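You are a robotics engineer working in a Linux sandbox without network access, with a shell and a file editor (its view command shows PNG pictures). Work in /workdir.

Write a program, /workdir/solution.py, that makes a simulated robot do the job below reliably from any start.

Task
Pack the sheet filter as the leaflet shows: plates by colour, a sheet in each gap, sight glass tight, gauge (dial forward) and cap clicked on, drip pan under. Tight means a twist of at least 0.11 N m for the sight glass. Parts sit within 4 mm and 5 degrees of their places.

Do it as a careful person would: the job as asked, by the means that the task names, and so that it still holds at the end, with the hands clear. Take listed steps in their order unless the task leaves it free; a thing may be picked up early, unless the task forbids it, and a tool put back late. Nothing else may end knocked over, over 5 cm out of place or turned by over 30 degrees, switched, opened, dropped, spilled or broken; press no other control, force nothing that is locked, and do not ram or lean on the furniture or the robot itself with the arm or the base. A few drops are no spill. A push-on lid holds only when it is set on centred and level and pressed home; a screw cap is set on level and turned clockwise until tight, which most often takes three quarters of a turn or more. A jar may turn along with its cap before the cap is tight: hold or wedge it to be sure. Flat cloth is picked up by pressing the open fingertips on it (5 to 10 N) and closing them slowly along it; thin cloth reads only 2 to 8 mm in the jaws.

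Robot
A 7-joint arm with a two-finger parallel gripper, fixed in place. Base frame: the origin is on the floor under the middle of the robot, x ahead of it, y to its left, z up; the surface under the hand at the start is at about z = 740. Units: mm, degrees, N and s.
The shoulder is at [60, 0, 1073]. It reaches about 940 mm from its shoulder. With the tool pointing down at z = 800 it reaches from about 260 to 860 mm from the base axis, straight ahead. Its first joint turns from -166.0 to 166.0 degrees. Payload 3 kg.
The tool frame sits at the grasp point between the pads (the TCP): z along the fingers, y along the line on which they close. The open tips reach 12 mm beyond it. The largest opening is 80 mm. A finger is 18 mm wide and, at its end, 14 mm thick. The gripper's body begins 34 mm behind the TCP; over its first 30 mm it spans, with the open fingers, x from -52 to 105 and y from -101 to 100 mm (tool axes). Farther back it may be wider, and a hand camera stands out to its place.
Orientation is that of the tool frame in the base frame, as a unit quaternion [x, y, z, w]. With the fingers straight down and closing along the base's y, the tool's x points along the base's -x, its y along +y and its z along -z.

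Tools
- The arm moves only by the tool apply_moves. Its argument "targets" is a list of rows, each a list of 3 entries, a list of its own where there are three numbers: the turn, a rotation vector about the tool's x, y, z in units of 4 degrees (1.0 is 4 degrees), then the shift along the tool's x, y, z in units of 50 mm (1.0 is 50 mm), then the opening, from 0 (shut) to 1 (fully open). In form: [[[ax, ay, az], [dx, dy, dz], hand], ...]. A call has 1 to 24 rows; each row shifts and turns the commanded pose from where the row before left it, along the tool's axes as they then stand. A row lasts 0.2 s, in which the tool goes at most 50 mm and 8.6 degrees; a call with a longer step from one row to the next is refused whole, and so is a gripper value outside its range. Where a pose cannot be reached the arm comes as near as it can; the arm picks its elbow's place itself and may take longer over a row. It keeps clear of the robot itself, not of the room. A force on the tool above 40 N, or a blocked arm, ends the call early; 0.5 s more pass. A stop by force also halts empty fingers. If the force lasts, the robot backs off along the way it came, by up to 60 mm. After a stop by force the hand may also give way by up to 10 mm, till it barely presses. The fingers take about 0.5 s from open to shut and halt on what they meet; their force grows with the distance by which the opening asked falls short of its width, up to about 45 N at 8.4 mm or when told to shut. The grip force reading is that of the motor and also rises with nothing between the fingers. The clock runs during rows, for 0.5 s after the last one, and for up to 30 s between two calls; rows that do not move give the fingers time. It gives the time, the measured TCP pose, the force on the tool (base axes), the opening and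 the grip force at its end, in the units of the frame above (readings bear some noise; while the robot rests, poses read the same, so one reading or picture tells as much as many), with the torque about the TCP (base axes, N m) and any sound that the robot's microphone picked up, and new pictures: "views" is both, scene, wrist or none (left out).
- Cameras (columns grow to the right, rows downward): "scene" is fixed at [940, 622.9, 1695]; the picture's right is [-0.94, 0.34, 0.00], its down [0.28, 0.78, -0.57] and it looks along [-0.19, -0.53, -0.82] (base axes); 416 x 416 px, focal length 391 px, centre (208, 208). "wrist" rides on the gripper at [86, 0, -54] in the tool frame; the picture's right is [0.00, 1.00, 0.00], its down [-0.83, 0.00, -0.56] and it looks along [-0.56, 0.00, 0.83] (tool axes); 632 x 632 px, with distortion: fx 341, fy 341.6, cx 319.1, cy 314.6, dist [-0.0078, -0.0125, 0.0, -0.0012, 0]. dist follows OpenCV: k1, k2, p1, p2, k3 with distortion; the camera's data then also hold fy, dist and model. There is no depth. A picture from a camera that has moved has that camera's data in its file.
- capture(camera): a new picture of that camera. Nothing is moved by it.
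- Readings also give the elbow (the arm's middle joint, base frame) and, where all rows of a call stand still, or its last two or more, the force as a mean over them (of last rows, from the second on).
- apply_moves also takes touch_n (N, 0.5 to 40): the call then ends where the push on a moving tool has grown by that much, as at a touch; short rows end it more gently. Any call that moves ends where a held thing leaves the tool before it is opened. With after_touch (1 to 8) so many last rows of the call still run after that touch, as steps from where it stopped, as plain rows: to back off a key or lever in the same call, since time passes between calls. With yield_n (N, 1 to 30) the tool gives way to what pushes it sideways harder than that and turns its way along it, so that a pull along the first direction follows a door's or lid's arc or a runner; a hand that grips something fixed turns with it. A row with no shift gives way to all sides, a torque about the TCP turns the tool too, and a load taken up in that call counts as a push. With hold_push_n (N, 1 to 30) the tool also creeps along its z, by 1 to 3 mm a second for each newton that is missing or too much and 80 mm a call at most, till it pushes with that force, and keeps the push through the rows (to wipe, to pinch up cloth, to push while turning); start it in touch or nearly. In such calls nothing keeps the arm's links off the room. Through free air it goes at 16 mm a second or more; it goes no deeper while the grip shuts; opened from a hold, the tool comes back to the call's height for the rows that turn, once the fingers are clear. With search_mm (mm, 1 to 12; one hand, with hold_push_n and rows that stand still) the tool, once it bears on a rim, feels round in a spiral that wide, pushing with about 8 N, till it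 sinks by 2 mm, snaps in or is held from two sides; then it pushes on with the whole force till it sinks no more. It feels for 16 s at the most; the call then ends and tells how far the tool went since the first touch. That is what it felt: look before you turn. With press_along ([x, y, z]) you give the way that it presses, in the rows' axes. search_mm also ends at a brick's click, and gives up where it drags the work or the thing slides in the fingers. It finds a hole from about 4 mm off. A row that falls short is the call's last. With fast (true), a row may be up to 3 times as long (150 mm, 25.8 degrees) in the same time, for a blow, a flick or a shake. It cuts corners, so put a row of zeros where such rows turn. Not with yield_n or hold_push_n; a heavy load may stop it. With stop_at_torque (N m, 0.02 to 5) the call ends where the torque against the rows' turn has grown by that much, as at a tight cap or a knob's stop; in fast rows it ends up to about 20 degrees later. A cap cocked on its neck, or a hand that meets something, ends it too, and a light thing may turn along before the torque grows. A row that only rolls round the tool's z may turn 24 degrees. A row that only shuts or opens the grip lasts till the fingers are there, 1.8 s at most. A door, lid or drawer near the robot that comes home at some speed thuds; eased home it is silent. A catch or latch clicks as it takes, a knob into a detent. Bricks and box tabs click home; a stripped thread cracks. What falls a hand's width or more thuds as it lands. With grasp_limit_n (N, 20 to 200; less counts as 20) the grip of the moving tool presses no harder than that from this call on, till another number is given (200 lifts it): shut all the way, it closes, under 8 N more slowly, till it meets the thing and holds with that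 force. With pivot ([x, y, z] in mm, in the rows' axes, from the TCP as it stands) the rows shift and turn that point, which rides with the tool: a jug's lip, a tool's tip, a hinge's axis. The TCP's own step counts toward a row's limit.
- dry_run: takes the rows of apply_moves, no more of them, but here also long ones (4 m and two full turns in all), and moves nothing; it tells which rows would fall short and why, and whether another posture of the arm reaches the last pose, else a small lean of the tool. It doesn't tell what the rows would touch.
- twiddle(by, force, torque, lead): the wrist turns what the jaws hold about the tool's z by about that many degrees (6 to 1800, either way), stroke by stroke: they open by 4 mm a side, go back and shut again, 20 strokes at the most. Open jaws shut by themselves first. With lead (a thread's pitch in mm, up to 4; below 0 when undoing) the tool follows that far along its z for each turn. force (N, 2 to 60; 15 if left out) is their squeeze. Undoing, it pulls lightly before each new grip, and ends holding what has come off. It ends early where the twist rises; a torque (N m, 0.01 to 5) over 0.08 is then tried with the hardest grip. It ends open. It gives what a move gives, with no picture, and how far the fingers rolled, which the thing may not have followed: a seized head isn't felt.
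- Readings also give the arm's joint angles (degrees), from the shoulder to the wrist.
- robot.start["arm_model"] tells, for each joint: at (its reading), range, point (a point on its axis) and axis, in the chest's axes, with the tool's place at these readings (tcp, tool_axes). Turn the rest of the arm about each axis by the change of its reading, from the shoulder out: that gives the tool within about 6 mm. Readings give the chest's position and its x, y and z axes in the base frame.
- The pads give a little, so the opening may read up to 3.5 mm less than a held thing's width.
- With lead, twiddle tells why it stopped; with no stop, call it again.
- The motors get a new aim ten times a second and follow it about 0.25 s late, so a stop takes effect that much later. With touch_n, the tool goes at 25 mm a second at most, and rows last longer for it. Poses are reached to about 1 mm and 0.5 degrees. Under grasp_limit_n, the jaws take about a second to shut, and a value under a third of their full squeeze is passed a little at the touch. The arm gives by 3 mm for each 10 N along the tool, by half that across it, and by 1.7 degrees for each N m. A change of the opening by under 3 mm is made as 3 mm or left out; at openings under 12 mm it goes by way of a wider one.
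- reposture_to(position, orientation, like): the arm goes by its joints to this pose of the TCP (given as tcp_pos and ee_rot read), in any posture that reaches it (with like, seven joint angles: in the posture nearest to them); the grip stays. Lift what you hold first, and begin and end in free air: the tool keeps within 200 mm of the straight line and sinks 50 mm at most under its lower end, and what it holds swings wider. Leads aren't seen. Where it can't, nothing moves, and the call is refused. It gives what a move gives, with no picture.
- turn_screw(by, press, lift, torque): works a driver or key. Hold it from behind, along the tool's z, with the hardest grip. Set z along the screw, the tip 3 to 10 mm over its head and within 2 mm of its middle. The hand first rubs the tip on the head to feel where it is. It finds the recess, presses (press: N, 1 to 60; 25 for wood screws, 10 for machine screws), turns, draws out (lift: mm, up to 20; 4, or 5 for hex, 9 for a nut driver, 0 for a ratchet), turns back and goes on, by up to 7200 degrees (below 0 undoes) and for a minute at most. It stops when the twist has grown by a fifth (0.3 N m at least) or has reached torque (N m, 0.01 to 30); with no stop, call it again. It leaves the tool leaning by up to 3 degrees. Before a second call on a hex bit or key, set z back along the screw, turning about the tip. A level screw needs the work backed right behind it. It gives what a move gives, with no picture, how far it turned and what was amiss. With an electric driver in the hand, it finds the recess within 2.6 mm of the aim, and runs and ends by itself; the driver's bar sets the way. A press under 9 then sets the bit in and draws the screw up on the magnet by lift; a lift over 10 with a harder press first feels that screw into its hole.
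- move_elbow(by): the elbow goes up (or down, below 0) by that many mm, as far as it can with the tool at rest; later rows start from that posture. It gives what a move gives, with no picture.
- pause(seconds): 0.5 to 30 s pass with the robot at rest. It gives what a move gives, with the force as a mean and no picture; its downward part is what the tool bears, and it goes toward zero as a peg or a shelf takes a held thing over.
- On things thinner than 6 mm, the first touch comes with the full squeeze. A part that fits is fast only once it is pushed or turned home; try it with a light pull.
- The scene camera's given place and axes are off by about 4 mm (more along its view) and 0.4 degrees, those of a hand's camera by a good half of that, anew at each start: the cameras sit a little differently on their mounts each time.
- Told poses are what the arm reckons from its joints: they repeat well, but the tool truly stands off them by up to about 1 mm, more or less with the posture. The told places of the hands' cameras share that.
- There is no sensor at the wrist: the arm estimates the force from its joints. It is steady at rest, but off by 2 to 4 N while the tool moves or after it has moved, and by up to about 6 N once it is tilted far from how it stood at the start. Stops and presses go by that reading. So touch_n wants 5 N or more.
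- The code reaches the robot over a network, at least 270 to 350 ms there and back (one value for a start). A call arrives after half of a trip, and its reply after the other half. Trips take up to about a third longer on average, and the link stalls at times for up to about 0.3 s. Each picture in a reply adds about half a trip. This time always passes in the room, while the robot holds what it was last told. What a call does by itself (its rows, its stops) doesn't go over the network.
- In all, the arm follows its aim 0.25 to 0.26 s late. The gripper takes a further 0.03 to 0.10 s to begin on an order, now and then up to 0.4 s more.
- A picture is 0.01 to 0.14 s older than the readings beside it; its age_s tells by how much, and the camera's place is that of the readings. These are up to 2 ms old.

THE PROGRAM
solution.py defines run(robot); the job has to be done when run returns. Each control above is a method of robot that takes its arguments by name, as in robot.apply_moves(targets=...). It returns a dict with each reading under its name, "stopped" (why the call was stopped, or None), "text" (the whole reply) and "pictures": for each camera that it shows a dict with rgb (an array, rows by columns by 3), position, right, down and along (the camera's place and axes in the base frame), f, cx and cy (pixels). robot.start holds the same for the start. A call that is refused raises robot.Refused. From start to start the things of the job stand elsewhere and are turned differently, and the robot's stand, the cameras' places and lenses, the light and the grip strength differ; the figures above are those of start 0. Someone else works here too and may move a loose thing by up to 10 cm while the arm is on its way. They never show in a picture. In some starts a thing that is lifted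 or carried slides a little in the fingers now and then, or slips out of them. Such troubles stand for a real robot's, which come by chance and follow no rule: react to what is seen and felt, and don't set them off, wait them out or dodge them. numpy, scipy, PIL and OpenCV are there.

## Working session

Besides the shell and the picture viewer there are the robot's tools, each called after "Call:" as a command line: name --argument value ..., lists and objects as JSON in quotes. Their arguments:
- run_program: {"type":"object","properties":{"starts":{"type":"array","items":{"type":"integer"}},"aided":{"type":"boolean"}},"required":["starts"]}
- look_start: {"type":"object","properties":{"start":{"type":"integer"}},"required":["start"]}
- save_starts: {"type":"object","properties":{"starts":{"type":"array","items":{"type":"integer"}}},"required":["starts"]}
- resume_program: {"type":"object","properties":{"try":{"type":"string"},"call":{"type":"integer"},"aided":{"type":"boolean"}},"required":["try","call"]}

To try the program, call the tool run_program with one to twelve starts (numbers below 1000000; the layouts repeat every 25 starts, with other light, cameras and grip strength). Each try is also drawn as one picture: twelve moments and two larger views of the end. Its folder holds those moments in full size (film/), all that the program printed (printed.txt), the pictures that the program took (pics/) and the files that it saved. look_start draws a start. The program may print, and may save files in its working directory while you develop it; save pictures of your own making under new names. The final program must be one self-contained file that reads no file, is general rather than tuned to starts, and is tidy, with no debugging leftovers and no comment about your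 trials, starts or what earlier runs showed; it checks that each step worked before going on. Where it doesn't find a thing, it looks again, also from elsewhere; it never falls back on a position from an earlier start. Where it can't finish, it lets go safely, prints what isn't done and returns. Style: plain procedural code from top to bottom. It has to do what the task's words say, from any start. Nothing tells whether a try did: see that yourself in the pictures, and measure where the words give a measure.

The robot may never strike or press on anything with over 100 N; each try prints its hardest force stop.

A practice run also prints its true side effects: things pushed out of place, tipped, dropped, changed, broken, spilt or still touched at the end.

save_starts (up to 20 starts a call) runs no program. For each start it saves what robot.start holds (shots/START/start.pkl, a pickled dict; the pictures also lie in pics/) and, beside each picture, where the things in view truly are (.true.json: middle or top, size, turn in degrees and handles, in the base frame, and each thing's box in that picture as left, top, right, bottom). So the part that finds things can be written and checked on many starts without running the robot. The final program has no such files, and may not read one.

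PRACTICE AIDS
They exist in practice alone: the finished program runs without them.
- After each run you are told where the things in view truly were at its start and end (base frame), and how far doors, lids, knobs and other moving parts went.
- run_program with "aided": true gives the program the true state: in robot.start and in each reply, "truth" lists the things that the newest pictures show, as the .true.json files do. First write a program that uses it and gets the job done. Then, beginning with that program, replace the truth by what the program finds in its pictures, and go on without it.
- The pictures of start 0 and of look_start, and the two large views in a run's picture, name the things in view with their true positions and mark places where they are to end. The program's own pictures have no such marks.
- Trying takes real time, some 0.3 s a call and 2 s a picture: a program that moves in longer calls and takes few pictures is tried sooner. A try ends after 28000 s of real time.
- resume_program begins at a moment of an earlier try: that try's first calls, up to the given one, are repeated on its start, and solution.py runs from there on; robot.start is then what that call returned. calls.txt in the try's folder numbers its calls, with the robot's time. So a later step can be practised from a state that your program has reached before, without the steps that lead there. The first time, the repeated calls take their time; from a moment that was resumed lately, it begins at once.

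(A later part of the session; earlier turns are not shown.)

```bash
cd /workdir; cat dev/src/j_handling.py
```

```text
# ---------------------------------------------------------------- taking and placing

def confirm(job, name, views, play, least, doubts=()):
    """Whether the pictures show a thing about where it is thought to be, or off that by one of the doubts.
    If so, its pose is brought up to date."""
    (shape, T), others = job["things"][name], others_than(job, name)
    seen, share = max((refine(views, shape, T @ doubt, others, play, (10, 7, 4, 3, 2))
                       for doubt in (pose(), *doubts)), key=lambda found: found[1])
    note(job, f"confirm{len(views)} {name} moved {np.round(apart(seen, T), 1)} colour {colour_share(views, shape, seen, others):.2f}", share, seen)
    keep(job, "confirm", views[-1], name, seen, T)
    if share < least or name in PLATES and colour_share(views, shape, seen, others) < 0.3:
        return False
    job["things"][name] = shape, seen
    return True


def find_dial(job, views):
    """Turns the gauge's model round if the pictures show the dark back where the dial should be."""
    T, evidence = job["things"]["gauge"][1], 0
    for view in views:
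        prepare(view, [])
        facing = unit(view["eye"][:3, 3] - carry(T, 52 * Z)) @ T[:3, 1]
        face = carry(T @ flat(0, 11 * np.sign(facing), 52), rod(12, 0 * Y, 0.1 * Y))
        column, row = np.round(project(view, face[in_sight(view, face, others_than(job, "gauge"))])).astype(int).T
        evidence += facing ** 3 * (view["colours"][COLOURS.index("black"), row, column] / 255 - 0.4).sum()
    log(job, f"dial {evidence:.1f}")
    job["things"]["gauge"] = GAUGE, T @ flat(0, 0, 0, 180 * (evidence < -0.3))


def find_tilt(job, views):
    """Lets the pan's model rise and tilt if it then fits the pictures clearly better."""
    T, others = job["things"]["drip pan"][1], others_than(job, "drip pan")
    (_, before), (T, after) = [refine(views, PAN, T, others, play, (10, 7, 4, 3, 2)) for play in (LEVEL, LOOSE)]
    if after > before + 0.08:
        job["things"]["drip pan"] = PAN, T
        note(job, "tilted", after, T)


def find_in_slot(job, name, views):
    """Whether the pictures show a plate or a sheet in its slot, where it may stick at any height and angle."""
    shape, goal = job["things"][name][0], on_filter(job, *PLACES[name])
    guesses = [raised(goal @ pose(60 * Z, turn(X, angle)) @ pose(-60 * Z), height)
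               for height in range(0, 100, 10) for angle in range(-42, 43, 7)]
    rating, T = best_of([fit(views, shape, guess, others_than(job, name), (3, 3, 4, 3, 3, 2)) for guess in guesses])
    note(job, "in slot", rating, T)
    if rating < 0.5 or abs((inverse(goal) @ T)[0, 3]) > 10:
        return False
    job["things"][name] = shape, T
    return True


def locate(job, name):
    """Looks at a thing from two sides. If it isn't where it was, searches for it and looks at it again."""
    square_up(job, name)
    shape = job["things"][name][0]
    set_opening(job, 80)
    distances = 3 * shape["radius"] * np.array([1, 1.25, 1.6]) + 60 * (shape["radius"] < 70)
    for searched in (False, True):
        centre = middle_of(job, name)
        views = look_round(job, centre, distances, (-45, 45), name=name)
        if confirm(job, name, views, shape["play"], 0.55, shape["doubts"]) or searched:
            break
        views += [look_at(job, centre, (330, 400), pitch=80)]
        if not (name in PLATES + SHEETS and find_in_slot(job, name, views)):
            find(job, name, shape, views, centre, 150)
    if shape is GAUGE:
        find_dial(job, views)
    if shape is PAN and not pan_on_its_way(job):
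        find_tilt(job, views)
    square_up(job, name)


def come_in(job, name, tool, aside):
    """Feels the way down to a tool pose from a little above it. The pose counts as hindered unless it is reached."""
    job["hindered"].append(tool)
    slide(job, way_out(job, tool, 30, aside))
    if aside and feel_to(job, way_out(job, tool, 17, aside)) > 2.5 or feel_to(job, tool) > 2.5:
        raise Trouble(f"something is in the fingers' way to the {name}")
    job["hindered"].pop()


def go_out(job, aside=0):
    tool = job["aim"]
    for distance in (17, 50) if aside else (50,):
        slide(job, way_out(job, tool, distance, aside), 15)


def close_in(job, name, grip):
    """Brings the open fingers round a thing, after a last look at it from close by."""
    set_opening(job, grip["opening"])
    travel(job, way_out(job, job["things"][name][1] @ grip["pose"], 50, grip["aside"]))
    if not confirm(job, name, [take_picture(job)], (3, 3, 0, 0, 0, 3), 0.4):
        raise Trouble(f"the {name} is not where it was")
    come_in(job, name, job["things"][name][1] @ grip["pose"], grip["aside"])


def take_hold(job, name, grip):
    close_in(job, name, grip)
    set_opening(job, 0)
    if not has_hold(job, grip["thickness"]):
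        set_opening(job, grip["opening"])
        raise Trouble(f"the fingers missed the {name}")
    shape, T = job["things"].pop(name)
    job["held"] = grip | dict(name=name, shape=shape, pose=inverse(grip["pose"]), origin=T)


def check_hold(job):
    if not has_hold(job, job["held"]["thickness"]):
        raise Trouble(f"the {job['held']['name']} slipped out of the fingers")


def carrying(job, goal, height=0):
    """The tool pose that brings the held thing to a pose, or to a height above it."""
    return raised(goal @ inverse(job["held"]["pose"]), height)


def fit_in_hand(view, shape, expected, others):
    """The pose of a held thing, which may have slid and turned between the pads, and how well it fits.

    The gauge is tried at small angles only: with its stem hidden behind the dial, it would always seem to fit."""
    tool, best = view["tool"], (-np.inf, 0, expected)
    down, closing, dial = unit(-tool[2, :3] * (1, 0, 1)), tool[:3, 1], expected[:3, 1]
    axes, play = tool[:3, :3], (1.5, 0.3, 1.5, 0.3, 2, 0.3)
    if shape is GAUGE and abs(dial @ closing) < 0.5:
        axes, play = np.c_[np.cross(closing, dial), closing, dial], (1.5, 0.3, 1, 0.3, 0.5, 3)
    angles = (0, -4, 4, -9, 9) + (() if shape is GAUGE else (-15, 15, -20, 20, -24, 24))
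    for sunk, angle in [(sunk, angle) for sunk in range(0, 25, 3) for angle in angles]:
        guess = tool @ pose(sunk * down, turn(Y, angle)) @ inverse(tool) @ expected
        T, share = refine([view], shape, guess, others, play, (14, 8, 5, 3, 2), axes)
        merit = share - 0.0025 * sum(apart(T, expected)) - 0.08 * bool(sunk or angle)
        if merit > best[0]:
            best = merit, share, T
        if best[0] > 0.85:
            break
    return best[1:]


def look_in_hand(job):
    """Sees how the thing sits between the fingers, in case it has slid."""
    check_hold(job)
    view, held = take_picture(job), job["held"]
    share, T = fit_in_hand(view, held["shape"], view["tool"] @ held["pose"], list(job["things"].values()))
    log(job, f"in hand {held['name']} {share:.2f} {(c := inverse(view['tool']) @ T @ inverse(held['pose']))[:3, 3].round(1)} {rotation_vector(c[:3, :3]).round(1)}")
    keep(job, "hand", view, held["name"], T, view["tool"] @ held["pose"])
    if share > 0.3:
        held["pose"] = inverse(view["tool"]) @ T


def release(job):
    """Eases off, opens the fingers a little and draws the hand back."""
    held, job["held"] = job["held"], None
    job["things"][held["name"]] = held["shape"], tool_pose(job) @ held["pose"]
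    slide(job, raised(job["aim"], np.clip((tool_pose(job) - job["aim"])[2, 3], 0, 1.5)))
    set_opening(job, held["thickness"] + held["shape"]["release"])
    go_out(job, held["aside"])


def turn_round(job, goal):
    """Whether a held plate or sheet has to go in end for end: it may have turned so far between the fingers that the
    arm can't reach its place otherwise."""
    held = job["held"]
    if held["name"] not in PLATES + SHEETS:
        return False
    paths = [[carrying(job, goal @ flat(0, 0, 0, yaw), height) for height in (115, 70, 25)] for yaw in (0, 180)]
    as_it_is, turned = np.isfinite(rate_paths(job, paths, held["thickness"], need=-6)[:, -1])
    if not (as_it_is or turned):
        raise Trouble(f"the {held['name']} has turned too far in the fingers")
    log(job, f"way round {as_it_is} {turned}")
    held["pose"] = held["pose"] @ flat(0, 0, 0, 0 if as_it_is else 180)
    return not as_it_is


def set_down(job, goal, nudges=((0, 0),), slack=9, ledge=TABLE):
    """Lowers the held thing to a pose, or till the fingertips are at the height of a ledge. If it meets something on
    the way, lifts it and tries again a little aside."""
    for x, y in nudges:
        look_in_hand(job)
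        aim, lift = goal @ flat(x, y, 0), job["held"]["shape"]["lift"]
        if turn_round(job, goal):
            travel(job, carrying(job, goal, lift))
            look_in_hand(job)
        slide(job, carrying(job, aim, lift))
        slide(job, carrying(job, aim, lift - 8))
        tips = carry(carrying(job, aim), box(-9, 9, 0, 0, 12, 12))[:, 2].min()
        left = feel_to(job, carrying(job, aim, max(-1.5, ledge - tips)))
        check_hold(job)
        log(job, f"set down left {left:.1f} over {height_over(job, goal):.1f}")
        if left < slack:
            return
        slide(job, carrying(job, aim, lift))
    raise Trouble(f"the {job['held']['name']} doesn't go down")


def let_go(job):
    """Frees the hand after trouble. A thing that is still held is put back where it came from."""
    held = job["held"]
    if held and has_hold(job, held["thickness"]):
        home = job["homes"].get(held["name"], held["origin"])
        try:
            slide(job, raised(job["aim"], 25))
            turn_round(job, home)
            travel(job, carrying(job, home, held["shape"]["lift"]))
            set_down(job, home, ((0, 0), (1, 0), (-1, 0)))
        except Trouble:
            feel_to(job, raised(job["aim"], TABLE + 15 - job["aim"][2, 3]))
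    if held:
        release(job)
    else:
        back_off(job)


def lift_out(job):
    """Lifts the held thing. One that leans in its slot is first set upright, or it may jam and lift its holder."""
    held, origin = job["held"], job["held"]["origin"]
    if held["name"] in PLATES + SHEETS and 0.5 < angle_between(origin[:3, 2], Z) < 5:
        held["origin"] = flat(*origin[:3, 3], yaw_of(origin))
        slide(job, carrying(job, held["origin"]))
    slide(job, raised(job["aim"], held["shape"]["lift"]), 20)
    check_hold(job)


def move(job, name, take, place, target, finish=set_down):
    """Takes a thing, carries it to a pose unless it sits there already, and fits it there."""
    there = misplacement(job, name, target)[0] < 8
    take_hold(job, name, take)
    log(job, f"took {name} lean {take['lean']} drop {take['drop']} o{take['opening']}")
    held = job["held"]
    held.update(pose=inverse(place["pose"]), origin=held["origin"] @ take["pose"] @ inverse(place["pose"]))
    if not there or apart(held["origin"], target)[1] > 8:
        lift_out(job)
        travel(job, carrying(job, target, held["shape"]["lift"] + held["shape"]["sag"]))
    finish(job, target)
    release(job)


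def drag(job, name, grip, shift):
    """Presses the fingers on a thing and draws it, with whatever lies on it, along the table."""
    names, tool = on_top_of(job, name), job["things"][name][1] @ grip["pose"]
    log(job, f"room: drag {names} {(inverse(on_filter(job, 0, 0, 0))[:3, :3] @ shift).round()} lean {grip['lean']}")
    set_opening(job, grip["opening"])
    travel(job, way_out(job, tool, 50, grip["aside"]))
    come_in(job, name, raised(tool, 3), grip["aside"])
    push = dict(press_along=(-tool[2, :3]).tolist())
    send(job, rest_rows(job, 6), hold_push_n=8, **push)
    start = job["aim"] = tool_pose(job)
    slide(job, pose(shift) @ start, 4, hold_push_n=8, **push)
    send(job, rest_rows(job, 5), hold_push_n=1, **push)
    job["aim"] = tool_pose(job)
    job["things"] = shifted(job, names, (job["aim"] - start)[:3, 3] * (1, 1, 0))["things"]
    slide(job, raised(job["aim"], 3))
    go_out(job, grip["aside"])


def set_aside(job, other, name, wanted, ease):
    """Sets another part down where it leaves a thing as easy to take as is hoped for."""
    locate(job, other)
    shape, T = job["things"][other]
    here = rate_grips(job, other, T, shape["grips"])
    ways = [(*link(here, rate_grips(job, other, stand, shape["grips"], need=2)), stand)
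            for stand in free_stands(job, other)]
    for _, take, place, stand in sorted(ways, key=lambda way: way[0]):
        if take and ease_of(job | dict(things=job["things"] | {other: (shape, stand)}), name, wanted) >= ease:
            log(job, f"room: aside {other} {_:.0f}")
            return move(job, other, take, place, stand)
    raise Trouble(f"the {other} can't be set aside")


def make_room(job, name, goal, graze=1):
    """Makes a thing easier to take: draws it, or its holder, along the table, or sets a part beside it aside.
    If none of that promises a hold, draws it towards open table, or at last lets it graze what it lies against."""
    wanted = rate_grips(job, name, goal, job["things"][name][0]["grips"], True)
    options = [(ease_of(shifted(job, on_top_of(job, base), shift), name, wanted), drag, base, grip, shift)
               for base in job["things"] if name in on_top_of(job, base)
               for grip, shift in plan_drags(job, base, graze)]
    for other in [other for other in job["left"][-3:] if other != name and other in job["things"]]:
        without = job | dict(things={key: thing for key, thing in job["things"].items() if key != other})
        hope = 0.7 * ease_of(without, name, wanted)
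        options.append((hope, set_aside, other, name, wanted, hope))
    ease = ease_of(job, name, wanted)
    options = [option for option in options if option[0] > ease] or [
        (gain, drag, name, grip, shift) for grip, shift in plan_drags(job, name, graze)
        if (gain := openness(shifted(job, [name], shift), name) - openness(job, name)) > 1]
    if options:
        _, action, *details = max(options, key=lambda option: option[0])
        action(job, *details)
    elif graze < 12:
        make_room(job, name, goal, graze + 6)
    else:
        raise Trouble(f"there is no way to hold the {name}")


def misplacement(job, name, goal):
    """How far a thing is from its place, and by what angle it is turned. Round things may face any way, and a sheet
    is judged by the part of it that shows."""
    shape, T = job["things"][name]
    angle = angle_between(T[:3, 2], goal[:3, 2]) if shape is GLASS or shape is CAP else apart(T, goal)[1]
    spot = 105 * Z if shape is SHEET else shape["middle"]
    return np.linalg.norm(carry(T, spot) - carry(goal, spot)), angle


def pan_on_its_way(job):
    """Whether the pan stands in line with the gap under the filter. Once it is well inside, the gap guides it."""
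    T = job["things"]["drip pan"][1]
    local = inverse(on_filter(job, 0, 0, 0)) @ T
    limit = 15 if local[1, 3] > -135 else 6
    in_line = abs(local[0, 3]) < limit and abs(yaw_of(local)) < 0.7 * limit
    return lies_level(T) and in_line and PAN_ENTRY - 8 < local[1, 3] < 0


def in_place(job, name, goal):
    distance, angle = misplacement(job, name, goal)
    log(job, f"off {distance:.1f} {angle:.1f}")
    return pan_on_its_way(job) if name == "drip pan" else distance < 3.2 and angle < 4


def bring(job, name, goal, finish, most_lean=180):
    """Gets a thing to its place, beginning anew from wherever it is seen after anything goes wrong."""
    reason = f"the {name} is not seen in its place"
    for _ in range(10):
        fitted = finish in (slot_in, set_down)
        try:
            cost, take, place, target = plan_move(job, name, goal, most_lean)
            if np.isinf(cost):
                make_room(job, name, goal)
            elif target is not goal:
                move(job, name, take, place, target)
            else:
                move(job, name, take, place, goal, finish)
                fitted = True
                seen = name not in SHEETS and confirm(job, name, [take_picture(job)], (0.6,) * 5 + (2,), 0.4)
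                if seen and in_place(job, name, goal):
                    job["things"][name] = job["things"][name][0], goal
                    return
        except Trouble as trouble:
            log(job, "TROUBLE", trouble)
            reason = str(trouble)
            let_go(job)
        locate(job, name)
        if fitted and in_place(job, name, goal):
            return
    raise Trouble(reason)
```

```bash
cd /workdir; cat dev/src/a_geometry.py dev/src/b_shapes.py
```

```text
"""Packs the sheet filter in the order of its leaflet.

Every thing has a model made of convex solids. A thing is found by its colours,
and its pose is then refined by fitting the model's edges to the hand camera's
pictures. The same models keep the arm clear of the things on the table.

Units are mm, degrees and N. A pose is a 4 x 4 matrix in the base frame. The
filter's own x runs from its inlet to its outlet, and its front faces -y.
"""
from contextlib import suppress

import cv2
import numpy as np
from scipy.spatial import ConvexHull
from scipy.spatial.transform import Rotation

X, Y, Z = np.eye(3)
TABLE = 740.0
COLOURS = ["green", "red", "blue", "grey", "white", "black", "yellow", "brass", "pale", "brown", "wood"]
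PLATES = ["first red plate", "second red plate", "first blue plate", "second blue plate"]
SHEETS = [f"sheet {number}" for number in range(1, 6)]
PAN_ENTRY, PAN_HOME, PAD_OPENING = -178.0, -20.5, 6.0
# Where the foot of each part belongs on the filter, in the order of the leaflet.
PLACES = {name: (x, -1.6, 40) for name, x in zip(PLATES + SHEETS, (-39, 13, -13, 39, -52, -26, 0, 26, 52))} | {
    "gauge": (-114, 0, 116.5), "sight glass": (114, -1.8, 112), "cap": (114, -1.8, 177.5), "drip pan": (0, PAN_HOME, 0)}
NUDGES = (0, 0), (1.5, 0), (-1.5, 0), (0, 1.5), (0, -1.5)


class Trouble(Exception):
    """A step that did not work."""


# ---------------------------------------------------------------- geometry

def unit(v):
    v = np.asarray(v, float)
    return v / (np.linalg.norm(v, axis=-1, keepdims=True) + 1e-12)


def turn(axis, degrees):
    return Rotation.from_rotvec(unit(axis) * degrees, degrees=True).as_matrix()


def rotation_vector(axes):
    return Rotation.from_matrix(axes).as_rotvec(degrees=True)


def pose(position=(0, 0, 0), axes=np.eye(3)):
    T = np.eye(4)
    T[:3, :3], T[:3, 3] = axes, position
    return T


def flat(x, y, z, yaw=0):
    return pose((x, y, z), turn(Z, yaw))


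def inverse(T):
    return pose(-T[:3, :3].T @ T[:3, 3], T[:3, :3].T)


def carry(T, points):
    return np.asarray(points, float) @ T[:3, :3].T + T[:3, 3]


def raised(T, height):
    return pose(height * Z) @ T


def yaw_of(T):
    return np.degrees(np.arctan2(T[1, 0], T[0, 0]))


def angle_between(a, b):
    return np.degrees(np.arccos(np.clip(unit(a) @ unit(b), -1, 1)))


def apart(A, B):
    """Distance and angle between two poses."""
    return (np.linalg.norm(A[:3, 3] - B[:3, 3]),
            np.linalg.norm(rotation_vector(A[:3, :3].T @ B[:3, :3])))


def between(A, B, share):
    swing = rotation_vector(A[:3, :3].T @ B[:3, :3])
    return pose(A[:3, 3] + share * (B[:3, 3] - A[:3, 3]),
                A[:3, :3] @ turn(swing, share * np.linalg.norm(swing)))


def box(x0, x1, y0, y1, z0, z1):
    return np.array([(x, y, z) for x in (x0, x1) for y in (y0, y1) for z in (z0, z1)], float)


def rod(radius, start, end, sides=24):
    along = unit(np.subtract(end, start))
    across = unit(np.cross(along, X if abs(along[0]) < 0.9 else Y))
    t = np.linspace(0, 2 * np.pi, sides, endpoint=False)[:, None]
    ring = radius * (np.cos(t) * across + np.sin(t) * np.cross(along, across))
    return np.vstack([ring + start, ring + end])


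def post(radius, z0, z1, x=0, y=0, sides=24):
    return rod(radius, (x, y, z0), (x, y, z1), sides)


def make_shape(solids, spacing=4.0, margin=0, fewest=1, underside=False):
    """A model from (colour, corners) of convex solids: their faces, points on their edges, and coloured spots.

    With a margin, it also has spots of bare table that far round its foot."""
    dice, faces, edges, spots = np.random.default_rng(0), [], [], []
    for colour, corners in solids:
        hull = ConvexHull(corners)
        faces.append(np.unique(hull.equations.round(5), axis=0))
        for face, neighbours in enumerate(hull.neighbors):
            for i, other in enumerate(neighbours):
                n1, n2 = hull.equations[face, :3], hull.equations[other, :3]
                if other > face and n1 @ n2 < 0.9999:
                    a, b = corners[np.delete(hull.simplices[face], i)]
                    count = max(fewest, int(np.linalg.norm(b - a) / spacing))
                    for t in (np.arange(count) + 0.5) / count:
                        edges.append([a + t * (b - a), unit(b - a), n1, n2])
        triangles = corners[hull.simplices]
        area = np.linalg.norm(np.cross(*(triangles[:, 1:] - triangles[:, :1]).transpose(1, 0, 2)), axis=1)
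        for face in dice.choice(len(area), int(hull.area ** 0.4) if colour else 0, p=area / area.sum()):
            spots.append((colour, dice.dirichlet((1, 1, 1)) @ triangles[face], hull.equations[face, :3]))
    at, along, n1, n2 = dice.permutation(np.array(edges)).transpose(1, 0, 2)
    for k in np.flatnonzero(at[:, 2] < 0.1)[:len(spots) if margin else 0]:
        outward = unit((n1[k] + n2[k]) * (1, 1, 0))
        spots.append(("wood", at[k] + margin * outward, unit(outward + Z)))
    spots = [(colour, spot, normal) for colour, spot, normal in spots if (underside or spot[2] + normal[2] > 0)
             and all((f[:, :3] @ (spot + 0.05 * normal) + f[:, 3]).max() > 0 for f in faces)]
    corners = np.vstack([corners for _, corners in solids])
    middle = (corners.min(0) + corners.max(0)) / 2
    return dict(solids=solids, faces=faces, at=at, along=along, n1=n1, n2=n2, corners=corners, middle=middle,
                radius=np.linalg.norm(corners - middle, axis=1).max(), doubts=[], sag=0,
                colours=np.array([COLOURS.index(spot[0]) for spot in spots], int),
                spots=np.array([spot[1] for spot in spots]), normals=np.array([spot[2] for spot in spots]))

# ---------------------------------------------------------------- the things

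def filter_solids():
    solids = []
    for s in (-1, 1):
        solids += [("green", np.vstack([box(s * 55.2, s * 79, -80, 80, 0, 141),
                                        box(s * 58.1, s * 77.4, -77.1, 77.1, 141, 144.3)])),
                   ("green", box(s * 79, s * 101.2, -57.6, 57.6, 0, 5.6)),
                   (None, box(-55, 55, s * 63.2, s * 71.8, 100, 116)),
                   (None, box(-55, 55, s * 32, s * 38, 29, 40)),
                   (None, rod(9, (s * 79, 0, 92), (s * 128, 0, 92))),
                   (None, rod(4.5, (s * 128, 0, 92), (s * 146, 0, 92)))]
        solids += [(None, rod(7, (s * 79, y, 108), (s * 86, y, 108), 6)) for y in (-67.5, 67.5)]
        solids += [(None, np.vstack([box(x - 8.2, x + 8.2, s * 63.2, s * 71.8, 116, 127),
                                     box(x - 6, x + 6, s * 66.3, s * 71.8, 127, 131.5)]))
                   for x in (-26, 0, 26)]
    return solids + [(None, box(-55, 55, 73.5, 77, 0, 12))]


def make_grip(point, closing, lean, thickness, gap, cost=0, pointing=-Z, back=0, family=None):
    """A way to hold a thing: the tool's pose in the thing's axes, leaning about the line on which the jaws close.

    The grips of one family differ only by a turn about a round thing's axis."""
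    along = turn(closing, lean) @ pointing
    return dict(pose=pose(np.subtract(point, back * along), np.c_[np.cross(closing, along), closing, along]),
                thickness=thickness, opening=thickness + gap, cost=cost, family=family, lean=abs(lean),
                aside=0, drop=0)


def tip_depth(lean):
    """How far a leaning finger reaches below the grasp point."""
    return 12 * np.cos(np.radians(lean)) + 9 * abs(np.sin(np.radians(lean)))


def lying(middle, height, axis, degrees):
    """A rest in which a thing is turned about an axis, with its middle at a height above the table."""
    return pose(height * Z, turn(axis, degrees)) @ pose(np.negative(middle)), 360


def slot_rests(middle):
    """How a flat thing may stand in or about its holder after a fall: upright, on a corner, or leaning."""
    tipped = [(middle + 8, X, 10), (middle + 18, X, 22), (middle + 9, Y, 12), (middle + 6, Y, 27)]
    return [(pose(10 * Z), 180)] + [lying(middle * Z, *way) for way in tipped]


def ways_round(step):
    return [turn(Z, degrees)[:, 0] for degrees in range(0, 360, step)]


# A model's "rests" are the ways in which it may lie, each with the range of yaws that differ. Its "play" is how
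# far a fit may shift and turn it, and "doubts" are poses, in its own axes, that a fit may confuse. "lift" is how far
# it is lifted clear, "sag" how much lower it may hang if it slides in the fingers, "stands" how it may be set down
# meanwhile, and "pads" where the fingers may press on it. "fallen" is its model for when it lies on other things.
LEVEL, WIDE, UPRIGHT, LOOSE = (8, 8, 0, 0, 0, 6), (20, 20, 0, 0, 0, 10), (8, 8, 3, 4, 4, 6), (6, 6, 6, 6, 6, 12)


def fallen_model(shape, rest):
    """A flat thing that has come to lie on something else, wholly or with one side."""
    askew = [pose(axes=turn(way, degrees)) @ rest for way in ways_round(60) for degrees in (9, 18)]
    rests = [raised(T, -carry(T, shape["corners"])[:, 2].min()) for T in askew] + [raised(rest, 30)]
    return shape | dict(rests=[(T, 360) for T in rests], play=UPRIGHT)


def plate_model(colour):
    shape = make_shape([(colour, np.vstack([box(-9.85, 9.85, -59.6, 59.6, 0, 101.2),
                                            box(-6.8, 6.8, -59.6, 59.6, 101.2, 104.3)])),
                        (colour, box(-4.1, 4.1, -76, 76, 82, 93.6)),
                        (colour, box(-3.5, 3.5, -14.6, 14.6, 104.3, 126))])
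    grips = [make_grip((0, 0, 106.3 + tip_depth(lean)), way, lean, 7, gap, cost)
             for way in (X, -X) for lean in range(-40, 41, 10) for gap, cost in ((23, 0), (5.5, 30))]
    grips += [make_grip((0, 0, 106.3 + tip_depth(lean)), way, lean, 29, 16, 60)
              for way in (Y, -Y) for lean in range(-30, 31, 10)]
    grips += [make_grip(116 * Z, way, side * lean, 29, 16, 100, back=8)
              for way in (Y, -Y) for side in (-1, 1) for lean in (45, 60, 68, 90, 120)]
    grips += [make_grip((0, y, 87.8), way, lean, 12, 16, 160, side * X, 8)
              for y in (-71.5, 71.5) for way in (Z, -Z) for side in (-1, 1) for lean in (-15, 0, 15)]
    on_face = [lying(63 * Z, 10, Y, degrees) for degrees in (90, -90)]
    return shape | dict(rests=slot_rests(63) + on_face[:1], play=UPRIGHT, grips=grips, lift=140, release=5.5,
                        stands=[(pose(), 360), *on_face], pads=[(x, 0, z) for x in (-10, 10) for z in (40, 60)],
                        fallen=fallen_model(shape, on_face[0][0]))


def sheet_model():
    """A sheet is best taken deep in the jaws. It then slides the last bit of its way into the filter by itself."""
    grips = [make_grip((0, y, 107 - drop + tip_depth(lean)), way, lean, 4, gap,
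                       cost + 4 * (16 - drop) + (0 if y * way[0] > 0 and -30 < lean < 0 else 50)) | dict(drop=drop)
             for y in (-28, 28) for way in (X, -X) for lean in range(-40, 41, 10) for gap, cost in ((20, 0), (9, 30))
             for drop in (16, 8, 0)]
    return make_shape([("grey", box(-2, 2, -60, 60, 0, 120))], 6, fewest=6) | dict(
        rests=slot_rests(60), play=UPRIGHT, grips=grips, lift=140, sag=45, stands=[], release=9)


def row_model(shapes, pitch, length, height):
    """Flat things side by side in a holder, as one model."""
    places = [flat(pitch * (k - (len(shapes) - 1) / 2), 0, 10) for k in range(len(shapes))]
    solids = [(colour, carry(T, corners)) for shape, T in zip(shapes, places) for colour, corners in shape["solids"]]
    holder = make_shape([(None, box(-length / 2, length / 2, -45, 45, 0, height))], 10) | dict(holder=True, lift=45)
    return make_shape(solids) | dict(rests=[(pose(), 360)], play=LEVEL, doubts=[pose(-pitch * X), pose(pitch * X)],
                                     parts=[(holder, pose()), *zip(shapes, places)])


def gauge_model():
    shape = make_shape([("black", np.vstack([rod(radius, (0, -y, 52), (0, y, 52), 32)
                                             for radius, y in ((24.9, 9.4), (23.4, 10.9))])),
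                        ("white", rod(22.7, (0, -11, 52), (0, -10, 52), 32)),
                        ("brass", post(4.4, 1, 13.4)), ("brass", post(8.8, 13.4, 20.8, sides=6)),
                        ("brass", post(4.6, 20.8, 28))], 3)
    grips = [make_grip(52 * Z, way, lean, 22, 24, back=2) for way in (Y, -Y) for lean in range(-120, 121, 15)]
    grips += [make_grip(52 * Z, side * turn(Y, roll) @ X, lean, 50, 14, 10 + 0.2 * abs(roll) + 3 * back,
                        turn(Y, roll) @ -Z, back)
              for roll in range(-52, 53, 13) for side in (-1, 1) for lean in range(-140, 141, 10)
              for back in (2, 7, 12)]
    pads = [(x, y, z) for y in (-11, 11) for x, z in ((0, 52), (13, 52), (-13, 52), (0, 39), (0, 65))]
    on_face, on_rim = [[lying(52 * Z, height, axis, s * degrees) for s in (1, -1)]
                       for height, axis, degrees in ((15, X, 90), (25, Y, 68))]
    return shape | dict(rests=[(pose(12 * Z), 360), *on_face, *on_rim], play=LOOSE, grips=grips, lift=45, release=14,
                        stands=[lying(52 * Z, 11, X, -90), lying(52 * Z, 11, X, 90), *on_rim], pads=pads)


def glass_model():
    shape = make_shape([("grey", post(16, 0, 13)), ("grey", post(14, 13, 56.5)),
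                        ("grey", post(16, 56.5, 65.3)), ("brass", post(3.8, 65.3, 78))], 3)
    grips = [make_grip(z * Z, way, lean, 32, 20, back=4, family=(z, lean)) for way in ways_round(15)
             for z, leans in ((61, range(-120, 121, 15)), (7, (-135, -120, -105, -90, -75, 75, 90, 105, 120, 135)))
             for lean in leans]
    return shape | dict(rests=[(pose(6 * Z), 1), lying(33 * Z, 21, X, 90), lying(33 * Z, 34, X, 70)], play=LOOSE,
                        grips=grips, lift=45, release=16, stands=[(pose(), 1), lying(33 * Z, 16, X, 90)])


def cap_model():
    shape = make_shape([("yellow", post(10.9, 0, 12.8)),
                        ("yellow", np.vstack([post(10.9, 12.8, 17), post(9.1, 17, 19)])),
                        (None, post(6.7, -0.1, 1))], 3, underside=True)
    grips = [make_grip((2 + tip_depth(lean)) * Z, way, lean, 22, 20, 0.3 * abs(lean), family=(lean,))
             for way in ways_round(15) for lean in range(-45, 46, 15)]
    grips += [make_grip(z * Z, way, lean, 22, 20, 40, back=9, family=(lean,)) for way in ways_round(15)
              for z, leans in ((13, (-60, -50, 50, 60)), (4, (-126, -120, 120, 126))) for lean in leans]
    return shape | dict(rests=[(pose(7 * Z), 1), lying(9.5 * Z, 15, X, 90)], play=(6, 6, 4, 0, 0, 12), grips=grips,
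                        doubts=[pose(19 * Z, turn(X, 180))], lift=45, release=14,
                        stands=[(pose(), 1), lying(9.5 * Z, 19, X, 90)])


def pan_model():
    def tray(x, front, back, bevel, heights):
        half = (x, front), (x, back - bevel), (x - bevel, back)
        return np.array([(side * x, y, z) for side in (-1, 1) for x, y in half for z in heights])

    shape = make_shape([("grey", tray(51.9, -49.3, 92.7, 7.6, (0, 18))),
                        (None, tray(48.9, -46.3, 89.7, 5.8, (17, 18.05))),
                        ("grey", box(-11.8, 11.8, -92.9, -49.3, 0, 3.2)), ("black", post(8.8, 3.2, 28.2, y=-81.3))])
    grips = [make_grip((0, -81.3, 6 + tip_depth(lean)), way, lean, 18, 18)
             for way in (X, -X) for lean in (-45, -30, -20, -10, 0, 10, 20, 30, 45)]
    grips += [make_grip((x, y, 4.5 + tip_depth(lean)), way, lean, 3, 19, 12 + 0.2 * abs(y - 10))
              for x in (-50.4, 50.4) for y in range(-33, 73, 7) for way in (X, -X)
              for lean in (-30, -15, -8, -4, 0, 4, 8, 15, 30)]
    grips += [make_grip((x, 91.2, 4.5 + tip_depth(lean)), way, lean, 3, 19, 60)
              for x in (-30, 0, 30) for way in (Y, -Y) for lean in (-15, 0, 15)]
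    pads = [(x, y, 3) for x in (-25, 0, 25) for y in range(-28, 71, 4)]
    pads += [(x, y, 28.2) for x in (-12, 0, 12) for y in (-92, -86, -80)]
    return shape | dict(rests=[(pose(), 360)], play=LEVEL, grips=grips, lift=45, release=14, stands=[(pose(), 360)],
                        pads=pads, doubts=[pose(y * Y) for y in range(-99, 16, 6)], fallen=fallen_model(shape, pose()))


def holder_push(closing, lean, y):
    """A tool pose with the shut fingertips beside the sheet holder's end, 15 mm from its last rib."""
    tool = make_grip((0, y, 16 + tip_depth(lean)), closing, lean, 0, 0)["pose"]
    return pose((101.5 - carry(tool, box(-9, 9, -14, 14, 5, 12))[:, 0].min()) * X) @ tool


PORTS = make_shape([(None, post(11.2, 92, 128.5, x=-114)), (None, post(6, 127.5, 128.55, x=-114)),
                    (None, post(10.2, 92, 108.6, x=114)), (None, post(6.6, 108.6, 124, x=114, y=-1.8))], 2)
FILTER = make_shape(filter_solids() + PORTS["solids"]) | dict(rests=[(pose(), 360)], play=WIDE)
RED, BLUE, SHEET = plate_model("red"), plate_model("blue"), sheet_model()
PLATE_ROW, SHEET_ROW = row_model([RED, RED, BLUE, BLUE], 50, 200, 26), row_model([SHEET] * 5, 38, 192, 34)
GAUGE, GLASS, CAP, PAN = gauge_model(), glass_model(), cap_model(), pan_model()
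# Ways to set the fingertips against the front of the pan's knob.
PAN_PUSHES = [make_grip((x, -90.1 - tip_depth(90 - lean), z + tip_depth(lean)), way, lean * way[0], 0, gap, 40 + abs(x))
              for x, gap in ((0, 0), (-7, 0), (7, 0), (-22, 30), (22, 30)) for z in (6, 11, 16) for way in (X, -X)
              for lean in (0, 3, 6, 9, 14, 22)]
HOLDER_PUSHES = [holder_push(way, lean, y) for way in ways_round(15) for lean in (0, 5, 10, 20) for y in (-15, 0, 15)]
BOARD = make_shape([("pale", box(-27.8, 27.8, -104.7, 104.7, 0, 8)), ("pale", post(13.8, 8, 23.6, y=-72.1)),
                    (None, post(5.4, 22.6, 23.65, y=-72.1))], margin=8) | dict(
    rests=[(pose(), 360)], play=LEVEL, doubts=[pose(-15 * Y), pose(15 * Y)], holder=True,
    pads=[(x, y, 8) for x in (-14, 14) for y in range(-25, 96, 15)])
LEAFLET = make_shape([("grey", np.vstack([box(-210, 210, -96.5, -93, 0, 1), box(-210, 210, 55, 58, 263, 265)])),
                      (None, box(-210, 210, -94, 96.5, 0, 3))], 8, margin=15) | dict(
    rests=[(pose(), 360)], play=WIDE, doubts=[pose(x * X) for x in range(-210, 211, 21)])
RACK = make_shape([("brown", box(x - 14, x + 14, y - 5, y + 5, 20, 110)) for x in range(-84, 85, 42) for y in (-40, 40)]
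                  + [(None, box(-112, 112, -62, 62, 0, 10)), ("pale", box(-105, 105, -20, 20, 9, 10.1))], 8) | dict(
    rests=[(pose(), 180)], play=LEVEL)
```

```bash
cd /workdir; cat dev/src/c_arm.py dev/src/d_motion.py dev/src/e_pictures.py
```

```text
# ---------------------------------------------------------------- the arm's model

def make_arm(start):
    """Joint axes of the arm, and spheres that cover its links, in the posture of the start."""
    told, chest = start["arm_model"], pose(start["chest position"], np.array(start["chest axes"]).T)
    point, axis = carry(chest, told["point"]), unit(np.array(told["axis"]) @ chest[:3, :3].T)
    spheres = [(2, point[2] - d * axis[2], 75) for d in (20, 100, 180)]
    spheres += [(3, point[3] + s * axis[3], 68) for s in (-45, 45)]
    spheres += [(4, point[4] - d * axis[4] + s * axis[5], r)
                for d, s, r in ((340, 0, 68), (275, 0, 67), (205, 12, 66), (145, 48, 57), (95, 72, 50), (45, 84, 49),
                                (0, 85, 52), (0, 40, 53), (0, -10, 53))]
    link, centre, radius = map(np.array, zip(*spheres))
    return dict(at=np.array(told["at"]), limits=np.array(told["range"]), point=point, axis=axis,
                cross=np.cross(axis[:, None], -np.eye(3)), link=link, centre=centre, radius=radius,
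                tool=chest @ pose(told["tcp"], Rotation.from_matrix(np.array(told["tool_axes"]).T).as_matrix()))


def hand_spheres(opening):
    """Rows of x, y, z and radius that cover the hand, in the tool frame."""
    rows = [(0, y, -53, 20) for y in np.linspace(-83, 83, 11)]
    rows += [(0, y, -80, 31) for y in np.linspace(-70, 70, 5)]
    rows += [(x, y, z, 16) for x in (-12, 12) for y in (-88, 88) for z in (-70, -98)]
    rows += [(0, 0, z, 47) for z in (-135, -165, -195, -225)] + [(0, -68, -128, 28), (0, 88, -108, 14)]
    rows += [(-45, y, z, 8) for y in (-10, 10) for z in (-48, -60, -72)]
    rows += [(92, y, -62, 17) for y in (-4, 4)] + [(65, 0, -74, 10), (45, 0, -82, 10)]
    for side in (-1, 1):
        rows += [(x, side * (opening / 2 + y), z, 2) for x in (-7, 7) for y in (2, 7, 12) for z in (10, 2, -7)]
        rows += [(x, side * (opening / 2 + y), z, 6) for x in (-5, 5) for y, z in ((15, -16), (20, -27))]
    return np.array(rows, float)


def link_poses(arm, joints):
    """How each link has moved since the start, for postures of shape (n, 7)."""
    angle = np.radians(joints - arm["at"])[..., None, None]
    axes = np.eye(3) + np.sin(angle) * arm["cross"] + (1 - np.cos(angle)) * (arm["cross"] @ arm["cross"])
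    links = np.zeros(joints.shape + (4, 4))
    links[..., :3, :3], links[..., 3, 3] = axes, 1
    links[..., :3, 3] = arm["point"] - (axes @ arm["point"][..., None])[..., 0]
    for i in range(1, 7):
        links[:, i] = links[:, i - 1] @ links[:, i]
    return links


def tool_poses(arm, joints):
    return link_poses(arm, joints)[:, 6] @ arm["tool"]


def plain_postures(arm, targets):
    """Rough elbow-up postures for tool poses, from which to begin solving."""
    wrist = targets[:, :3, 3] - 200 * targets[:, :3, 2] - arm["point"][0]
    bearing = np.degrees(np.arctan2(wrist[:, 1], wrist[:, 0]))
    x, z = targets[:, :3, 0], targets[:, :3, 2]
    level = x - (z - Z) * (x[:, 2:] / (z[:, 2:] - 1.001))
    roll = bearing + 180 - np.degrees(np.arctan2(level[:, 1], level[:, 0]))
    middle = arm["limits"][6].mean()
    joints = np.tile([0.0, 15, 0, 100, 0, 65, 0], (len(targets), 1))
    joints[:, 0], joints[:, 6] = bearing, (roll - middle + 180) % 360 - 180 + middle
    return joints


def solve_joints(arm, targets, joints, rounds):
    """Postures for tool poses, with the elbow kept upright, and whether each pose is reached."""
    low, high = arm["limits"].T + [[7], [-7]]
    low[3] = 36
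    for k in range(rounds + 1):
        links = link_poses(arm, joints)
        tool = links[:, 6] @ arm["tool"]
        shift = targets[:, :3, 3] - tool[:, :3, 3]
        twist = np.cross(tool[:, :3, :3], targets[:, :3, :3], axis=1).sum(2) / 2
        if k == rounds:
            aligned = np.abs(tool - targets)[:, :3, :3].max((1, 2)) < 0.01
            return joints, aligned & (np.linalg.norm(shift, axis=1) < 1)
        axis = (links[..., :3, :3] @ arm["axis"][..., None])[..., 0]
        point = (links[..., :3, :3] @ arm["point"][..., None])[..., 0] + links[..., :3, 3]
        rates = np.concatenate([np.cross(axis, tool[:, None, :3, 3] - point) / 300, axis], 2)
        pull = np.zeros_like(joints)
        pull[:, 2] = -np.radians(joints[:, 2]) * (0.5 if k < rounds - 8 else 0)
        missing = np.hstack([shift / 300, twist])[..., None] - rates.mT @ pull[..., None]
        step = pull + (rates @ np.linalg.solve(rates.mT @ rates + 3e-4 * np.eye(6), missing))[..., 0]
        step *= np.minimum(1, 0.4 / (np.abs(step).max(1, keepdims=True) + 1e-9))
        joints = np.clip(joints + np.degrees(step), low, high)


def distance_to(things, points):
    """For each point, a lower bound of its distance from the things (exact enough up to 120 mm)."""
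    nearest = np.full(len(points), 120.0)
    for shape, T in things:
        local = carry(inverse(T), points)
        near = np.flatnonzero(np.linalg.norm(local - shape["middle"], axis=1) < shape["radius"] + 120)
        local = local[near]
        for (_, corners), faces in zip(shape["solids"], shape["faces"]):
            outside = np.maximum(np.maximum(corners.min(0) - local, local - corners.max(0)), 0)
            rough = np.linalg.norm(outside, axis=1)
            close = np.flatnonzero(rough < nearest[near])
            exact = (local[close] @ faces[:, :3].T + faces[:, 3]).max(1)
            nearest[near[close]] = np.minimum(nearest[near[close]],
                                              np.where(rough[close] > 0, np.maximum(rough[close], exact), exact))
    return nearest


def clearance(job, joints, opening, skip=(), load=None):
    """Room round the arm in each posture. The links need more of it where the wrist is nearly straight, since the
    arm may then turn them as it likes."""
    arm, hand = job["arm"], hand_spheres(opening)
    hand[:, 3] += np.where(hand[:, 3] > 6, 2, 0)
    if load is not None:
        hand = np.vstack([hand, np.c_[load, np.zeros(len(load))]])
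    links = link_poses(arm, joints)
    tool, own = links[:, 6] @ arm["tool"], links[:, arm["link"]]
    centres = np.concatenate([(own[..., :3, :3] @ arm["centre"][..., None])[..., 0] + own[..., :3, 3],
                              hand[:, :3] @ tool[:, :3, :3].mT + tool[:, None, :3, 3]], 1)
    things = [thing for name, thing in job["things"].items() if name not in skip]
    room = np.minimum(distance_to(things, centres.reshape(-1, 3)).reshape(centres.shape[:2]),
                      centres[..., 2] - job["floor"])
    doubt = 2 * np.maximum(0, 14 - np.abs(joints[:, 5:6]))
    return (room - np.c_[arm["radius"] + doubt, np.tile(hand[:, 3], (len(joints), 1))]).min(1)


def rate_paths(job, paths, opening, skip=(), need=1.0, load=None):
    """The cost of following each list of tool poses up to each of its poses; infinite where it can't be done."""
    arm, paths = job["arm"], np.asarray(paths)
    cost, alive, joints = np.full(paths.shape[:2], np.inf), np.arange(len(paths)), plain_postures(arm, paths[:, 0])
    for k in range(paths.shape[1]):
        joints, reached = solve_joints(arm, paths[alive, k], joints, 14 if k else 30)
        alive, joints = alive[reached], joints[reached]
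        room = clearance(job, joints, opening, skip, load) - need
        alive, joints, room = alive[room > 0], joints[room > 0], room[room > 0]
        to_limit = np.minimum(joints - arm["limits"][:, 0], arm["limits"][:, 1] - joints).min(1)
        strain = (np.maximum(0, 25 - to_limit) * 2 + np.maximum(0, 60 - joints[:, 3]) * 1.5
                  + np.maximum(0, 20 - np.abs(joints[:, 5])) * 3 + np.abs(joints[:, 4]) * 0.1)
        cost[alive, k] = strain + 40 / (1 + room / 3)
    return np.maximum.accumulate(cost, 1)

# ---------------------------------------------------------------- moving

def tool_pose(job):
    return pose(job["reply"]["tcp_pos"], Rotation.from_quat(job["reply"]["ee_rot"]).as_matrix())


def width(job):
    return job["reply"]["grip_width"]


def send(job, rows, **options):
    job["reply"] = job["robot"].apply_moves(targets=rows, **options)
    job["clicked"] |= "snap" in str(job["reply"].get("heard"))
    if job["reply"]["stopped"]:
        job["aim"] = tool_pose(job)
        if any(word in job["reply"]["stopped"] for word in ("blocked", "limit")):
            raise Trouble(f"the arm ran into something ({job['reply']['stopped']})")
    return job["reply"]["stopped"]


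def rest_rows(job, count):
    return [[[0, 0, 0], [0, 0, 0], job["hand"]]] * count


def line_rows(job, start, goal, step, swing=8.0):
    """Rows along the straight line between two tool poses."""
    distance, angle = apart(start, goal)
    count = int(max(distance / step, angle / swing)) + 1
    stops = [between(start, goal, k / count) for k in range(count + 1)]
    moves = [inverse(a) @ b for a, b in zip(stops, stops[1:])]
    return [[(rotation_vector(m[:3, :3]) / 4).tolist(), (m[:3, 3] / 50).tolist(), job["hand"]] for m in moves]


def slide(job, goal, step=30.0, **options):
    """Moves the tool along a straight line. Gives the reason if it was stopped."""
    rows, job["aim"] = line_rows(job, job["aim"], goal, step), goal
    for k in range(0, len(rows), 24):
        stopped = send(job, rows[k:k + 24], **options)
        if stopped:
            return stopped
    return None


def set_opening(job, opening, **options):
    job["hand"] = float(np.clip(opening / 80, 0, 1))
    send(job, rest_rows(job, 2), **options)


def has_hold(job, thickness):
    return max(0.8, thickness - 4.5) < width(job) < thickness + 3


def feel_to(job, goal, force=8):
    """Moves straight to a pose unless something is in the way. Gives the distance that is left.

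    The force reading drifts, so a touch counts only if it comes again at the same place."""
    start, last = job["aim"], np.inf
    for _ in range(8):
        if not slide(job, goal, 10, touch_n=force):
            return 0.0
        left = apart(tool_pose(job), goal)[0]
        if left < 2.5 or abs(left - last) < 2 or job["held"] and not has_hold(job, job["held"]["thickness"]):
            break
        last = left
        slide(job, between(goal, start, min(1, (left + 4) / apart(start, goal)[0])))
    return left


def back_off(job):
    """Moves the empty hand a short way, to where it has the most room."""
    here, ways = tool_pose(job), unit(np.mgrid[-1:2, -1:2, -1:2].reshape(3, -1).T)
    poses = np.array([pose(distance * way) @ here for way in ways for distance in (8, 16, 24, 32)])
    joints, reached = solve_joints(job["arm"], poses, np.tile(job["reply"]["joint angles"], (len(poses), 1)), 14)
    room = np.where(reached, clearance(job, joints, width(job)), -np.inf).reshape(-1, 4)
    merit = np.minimum(room, 20).mean(1) + room.min(1).clip(None, 0) - ways @ here[:3, 2]
    job["aim"] = here
    feel_to(job, poses[4 * merit.argmax() + 3], 15)


def carried_points(job):
    """Points on the held thing, as it is and as it may come to hang, in the tool frame."""
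    if not job["held"]:
        return None
    shape = job["held"]["shape"]
    points = np.vstack([shape["corners"][::1 + len(shape["corners"]) // 40], shape["at"][:50]])
    return carry(job["held"]["pose"], np.vstack([points - sag * Z for sag in {0, shape["sag"]}]))


def spare_room(job, route):
    """By how much each place of a route is wider than wanted; less is wanted near the route's ends."""
    joints = np.vstack([np.linspace(a, b, int(np.abs(b - a).max() / 1.5) + 3) for a, b in zip(route, route[1:])])
    room = clearance(job, joints, width(job), load=carried_points(job))
    gone = np.r_[0, np.linalg.norm(np.diff(tool_poses(job["arm"], joints)[:, :3, 3], axis=0), axis=1).cumsum()]
    return room - np.minimum(22, np.minimum(room[0] + 0.2 * gone, room[-1] + 0.2 * (gone[-1] - gone)))


def tightened(job, route):
    """A detour, pulled as straight as the room allows."""
    for share in (1, 0.5, 0.5, 0.5, 0.25, 0.25, 0.25):
        for k in range(1, len(route) - 1):
            trial = route.copy()
            trial[k] += share * ((route[k - 1] + route[k + 1]) / 2 - route[k])
            if spare_room(job, trial).min() > -3:
                route = trial
    return route


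def plan_route(job, goal):
    """Postures by way of which the arm gets to a posture: straight, swung up from the shoulder, or by a detour."""
    start, up, dice = np.array(job["reply"]["joint angles"]), -np.eye(7)[1], np.random.default_rng(0)
    routes = [[start, goal]]
    for lift in (2, 4, 6, 9, 13, 18, 26, 38):
        routes += [[start, (start + goal) / 2 + lift * up, goal], [start, goal + lift * up, goal],
                   [start, start + lift * up, goal], [start, start + lift * up, goal + lift * up, goal]]
    detour = start + np.outer((0, 0.02, 0.1, 0.9, 0.98, 1), goal - start) + np.outer((0, 1, 8, 8, 1, 0), up)
    low, high = job["arm"]["limits"].T
    least, spare = np.inf, None
    for attempt in range(600):
        route = np.array(routes[attempt] if attempt < len(routes) else detour)
        if attempt >= len(routes):
            route[dice.integers(1, 5)] += dice.uniform(0.2, 1.5) * dice.normal(size=7) * (5, 4, 0, 7, 3, 6, 6)
        if not ((low < route) & (route < high)).all():
            continue
        room = spare_room(job, route)
        if room.min() > -3:
            return list((route if attempt < len(routes) else tightened(job, route))[1:])
        if attempt >= len(routes) and np.square(np.minimum(room, 0)).sum() < least:
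            detour, least, spare = route, np.square(np.minimum(room, 0)).sum(), room.min()
    if spare is None or spare < -9:
        raise Trouble("there is no free way for the arm")
    return list(detour[1:])


def swing_to(job, joints, goal=None, splits=3):
    """One move by the joints; made in halves if the robot refuses it whole."""
    goal = tool_poses(job["arm"], joints[None])[0] if goal is None else goal
    try:
        job["reply"] = job["robot"].reposture_to(position=goal[:3, 3].tolist(), like=joints.tolist(),
                                                 orientation=Rotation.from_matrix(goal[:3, :3]).as_quat().tolist())
    except job["robot"].Refused as refusal:
        if splits == 0:
            raise Trouble(f"the arm can't get there ({refusal})")
        swing_to(job, (joints + job["reply"]["joint angles"]) / 2, splits=splits - 1)
        return swing_to(job, joints, goal, splits - 1)
    job["aim"] = tool_pose(job) if job["reply"]["stopped"] else goal
    if job["reply"]["stopped"]:
        raise Trouble(f"the arm was stopped on its way ({job['reply']['stopped']})")


def travel(job, goal):
    """Brings the tool to a pose, clear of all that is known to be on the table."""
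    joints, reached = solve_joints(job["arm"], goal[None], plain_postures(job["arm"], goal[None]), 30)
    if not reached[0]:
        raise Trouble("a pose is out of reach")
    route = plan_route(job, joints[0])
    for stop in route:
        swing_to(job, stop, goal if stop is route[-1] else None)

# ---------------------------------------------------------------- pictures

def white_balance(picture):
    """Curves for red, green and blue that undo a strong colour cast, from a picture that shows much of the table.

    They are cut off together, so that what is overexposed looks white."""
    pixels = picture["rgb"][:len(picture["rgb"]) * 3 // 5].reshape(-1, 3) + 3.0
    pixels = pixels[pixels.max(1) <= max(252, np.percentile(pixels.max(1), 5))]
    cast, tones = np.median(np.diff(np.log(pixels)), 0) - (-0.21, -0.25), np.arange(256.0)[:, None]
    if np.abs(cast).max() < 0.22:
        return np.float32(tones * (1, 1, 1))
    gains = np.exp(-np.cumsum([0, *(0.85 * cast)]))
    return np.float32(np.minimum(tones * gains / gains.min(), (255, 235, 215)))


def camera_pose(picture):
    axes = np.array([picture["right"], picture["down"], picture["along"]], float).T
    return pose(picture["position"], Rotation.from_matrix(axes).as_matrix())


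def make_view(picture, correction, balance):
    told, image = camera_pose(picture), cv2.GaussianBlur(balance[picture["rgb"], np.arange(3)], (0, 0), 0.7)
    image *= 190 / np.percentile(image.max(2), 85)
    return dict(told=told, eye=told @ correction, image=image, size=len(image), blind=[],
                focal=np.array([picture["f"], picture.get("fy", picture["f"])]),
                centre=np.array([picture["cx"], picture["cy"]]) - 0.5, distortion=picture.get("dist", [0] * 5))


def finger_shape(opening):
    solids = [box(-22, 22, -104, 104, -110, -32)]
    for s in (-1, 1):
        inner = s * opening / 2
        solids += [box(-10.5, 10.5, inner - s, inner + s * 15.5, -11, 13.5),
                   np.vstack([box(-10.5, 10.5, inner + s * 5, inner + s * 17, -9, -8),
                              box(-13, 13, inner + s * 12, inner + s * 28, -26, -25)]),
                   box(-13, 13, inner + s * 6, inner + s * 28, -40, -23)]
    return make_shape([(None, corners) for corners in solids], 100)


def take_picture(job):
    reply = job["robot"].capture(camera="wrist")
    view = make_view(reply["pictures"]["wrist"], job["correction"], job["balance"])
    view["tool"] = view["told"] @ inverse(job["mount"])
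    view["blind"] = [(finger_shape(width(job)), view["tool"])]
    return view


def project(view, points):
    points, eye = np.asarray(points), view["eye"]
    x, y, depth = eye[:3, :3].T @ (points.reshape(-1, 3) - eye[:3, 3]).T
    x, y = np.clip(np.array([x, y]) / np.maximum(depth, 1), -1.6, 1.6)
    k1, k2, p1, p2, k3 = view["distortion"]
    r = x * x + y * y
    scale = 1 + r * (k1 + r * (k2 + r * k3)) + 2 * (p1 * y + p2 * x)
    pixels = np.array([x * scale + p2 * r, y * scale + p1 * r]).T * view["focal"] + view["centre"]
    return pixels.reshape(points.shape[:-1] + (2,))


def look_at(job, target, distances, bearing=0, pitch=65, name=None):
    """Takes a picture of a point from the best pose near the wanted distance, bearing and pitch.

    The bearing is that of the camera's gaze, counted from the direction in which the arm reaches. Given the name
    of a thing, poses from which other things hide it are avoided. For a point that is out of reach, a nearer one
    has to do."""
    target = np.asarray(target, float)
    outward = np.degrees(np.arctan2(*(target - job["arm"]["point"][0])[1::-1]))
    poses, penalty = [], []
    for rank, distance in enumerate(distances):
        for aside in (0, -20, 20, -45, 45, -75, 75):
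            for steeper in (0, -12, 12, -24, -36):
                gaze = turn(Z, outward + bearing + aside) @ turn(Y, pitch + steeper)
                axes = gaze @ np.array([Y, Z, X]).T @ turn(X, -9)
                poses.append([pose(target - distance * gaze[:, 0], axes) @ inverse(job["mount"])])
                penalty.append(12 * rank + 0.4 * abs(aside) + 0.7 * abs(steeper))
    cost = rate_paths(job, poses, width(job), need=20)[:, 0] + penalty
    if np.isinf(cost.min()):
        nearer = job["arm"]["point"][0] * (1, 1, 0) + turn(Z, outward) @ (600, 0, TABLE + 100) - target
        if np.linalg.norm(nearer) < 60:
            raise Trouble("there is no pose to look from")
        return look_at(job, target + 60 * unit(nearer), distances, bearing, pitch, name)
    for k in np.flatnonzero(np.isfinite(cost)) if name else ():
        shape, T = job["things"][name]
        marks, eye = carry(T, shape["at"][:60]), (poses[k][0] @ job["mount"])[:3, 3]
        seen = ~np.any([hidden(other, place, marks, eye) for other, place in others_than(job, name)], 0)
        cost[k] -= 40 * np.log(seen.mean() + 0.02)
    travel(job, poses[cost.argmin()][0])
    return take_picture(job)
```

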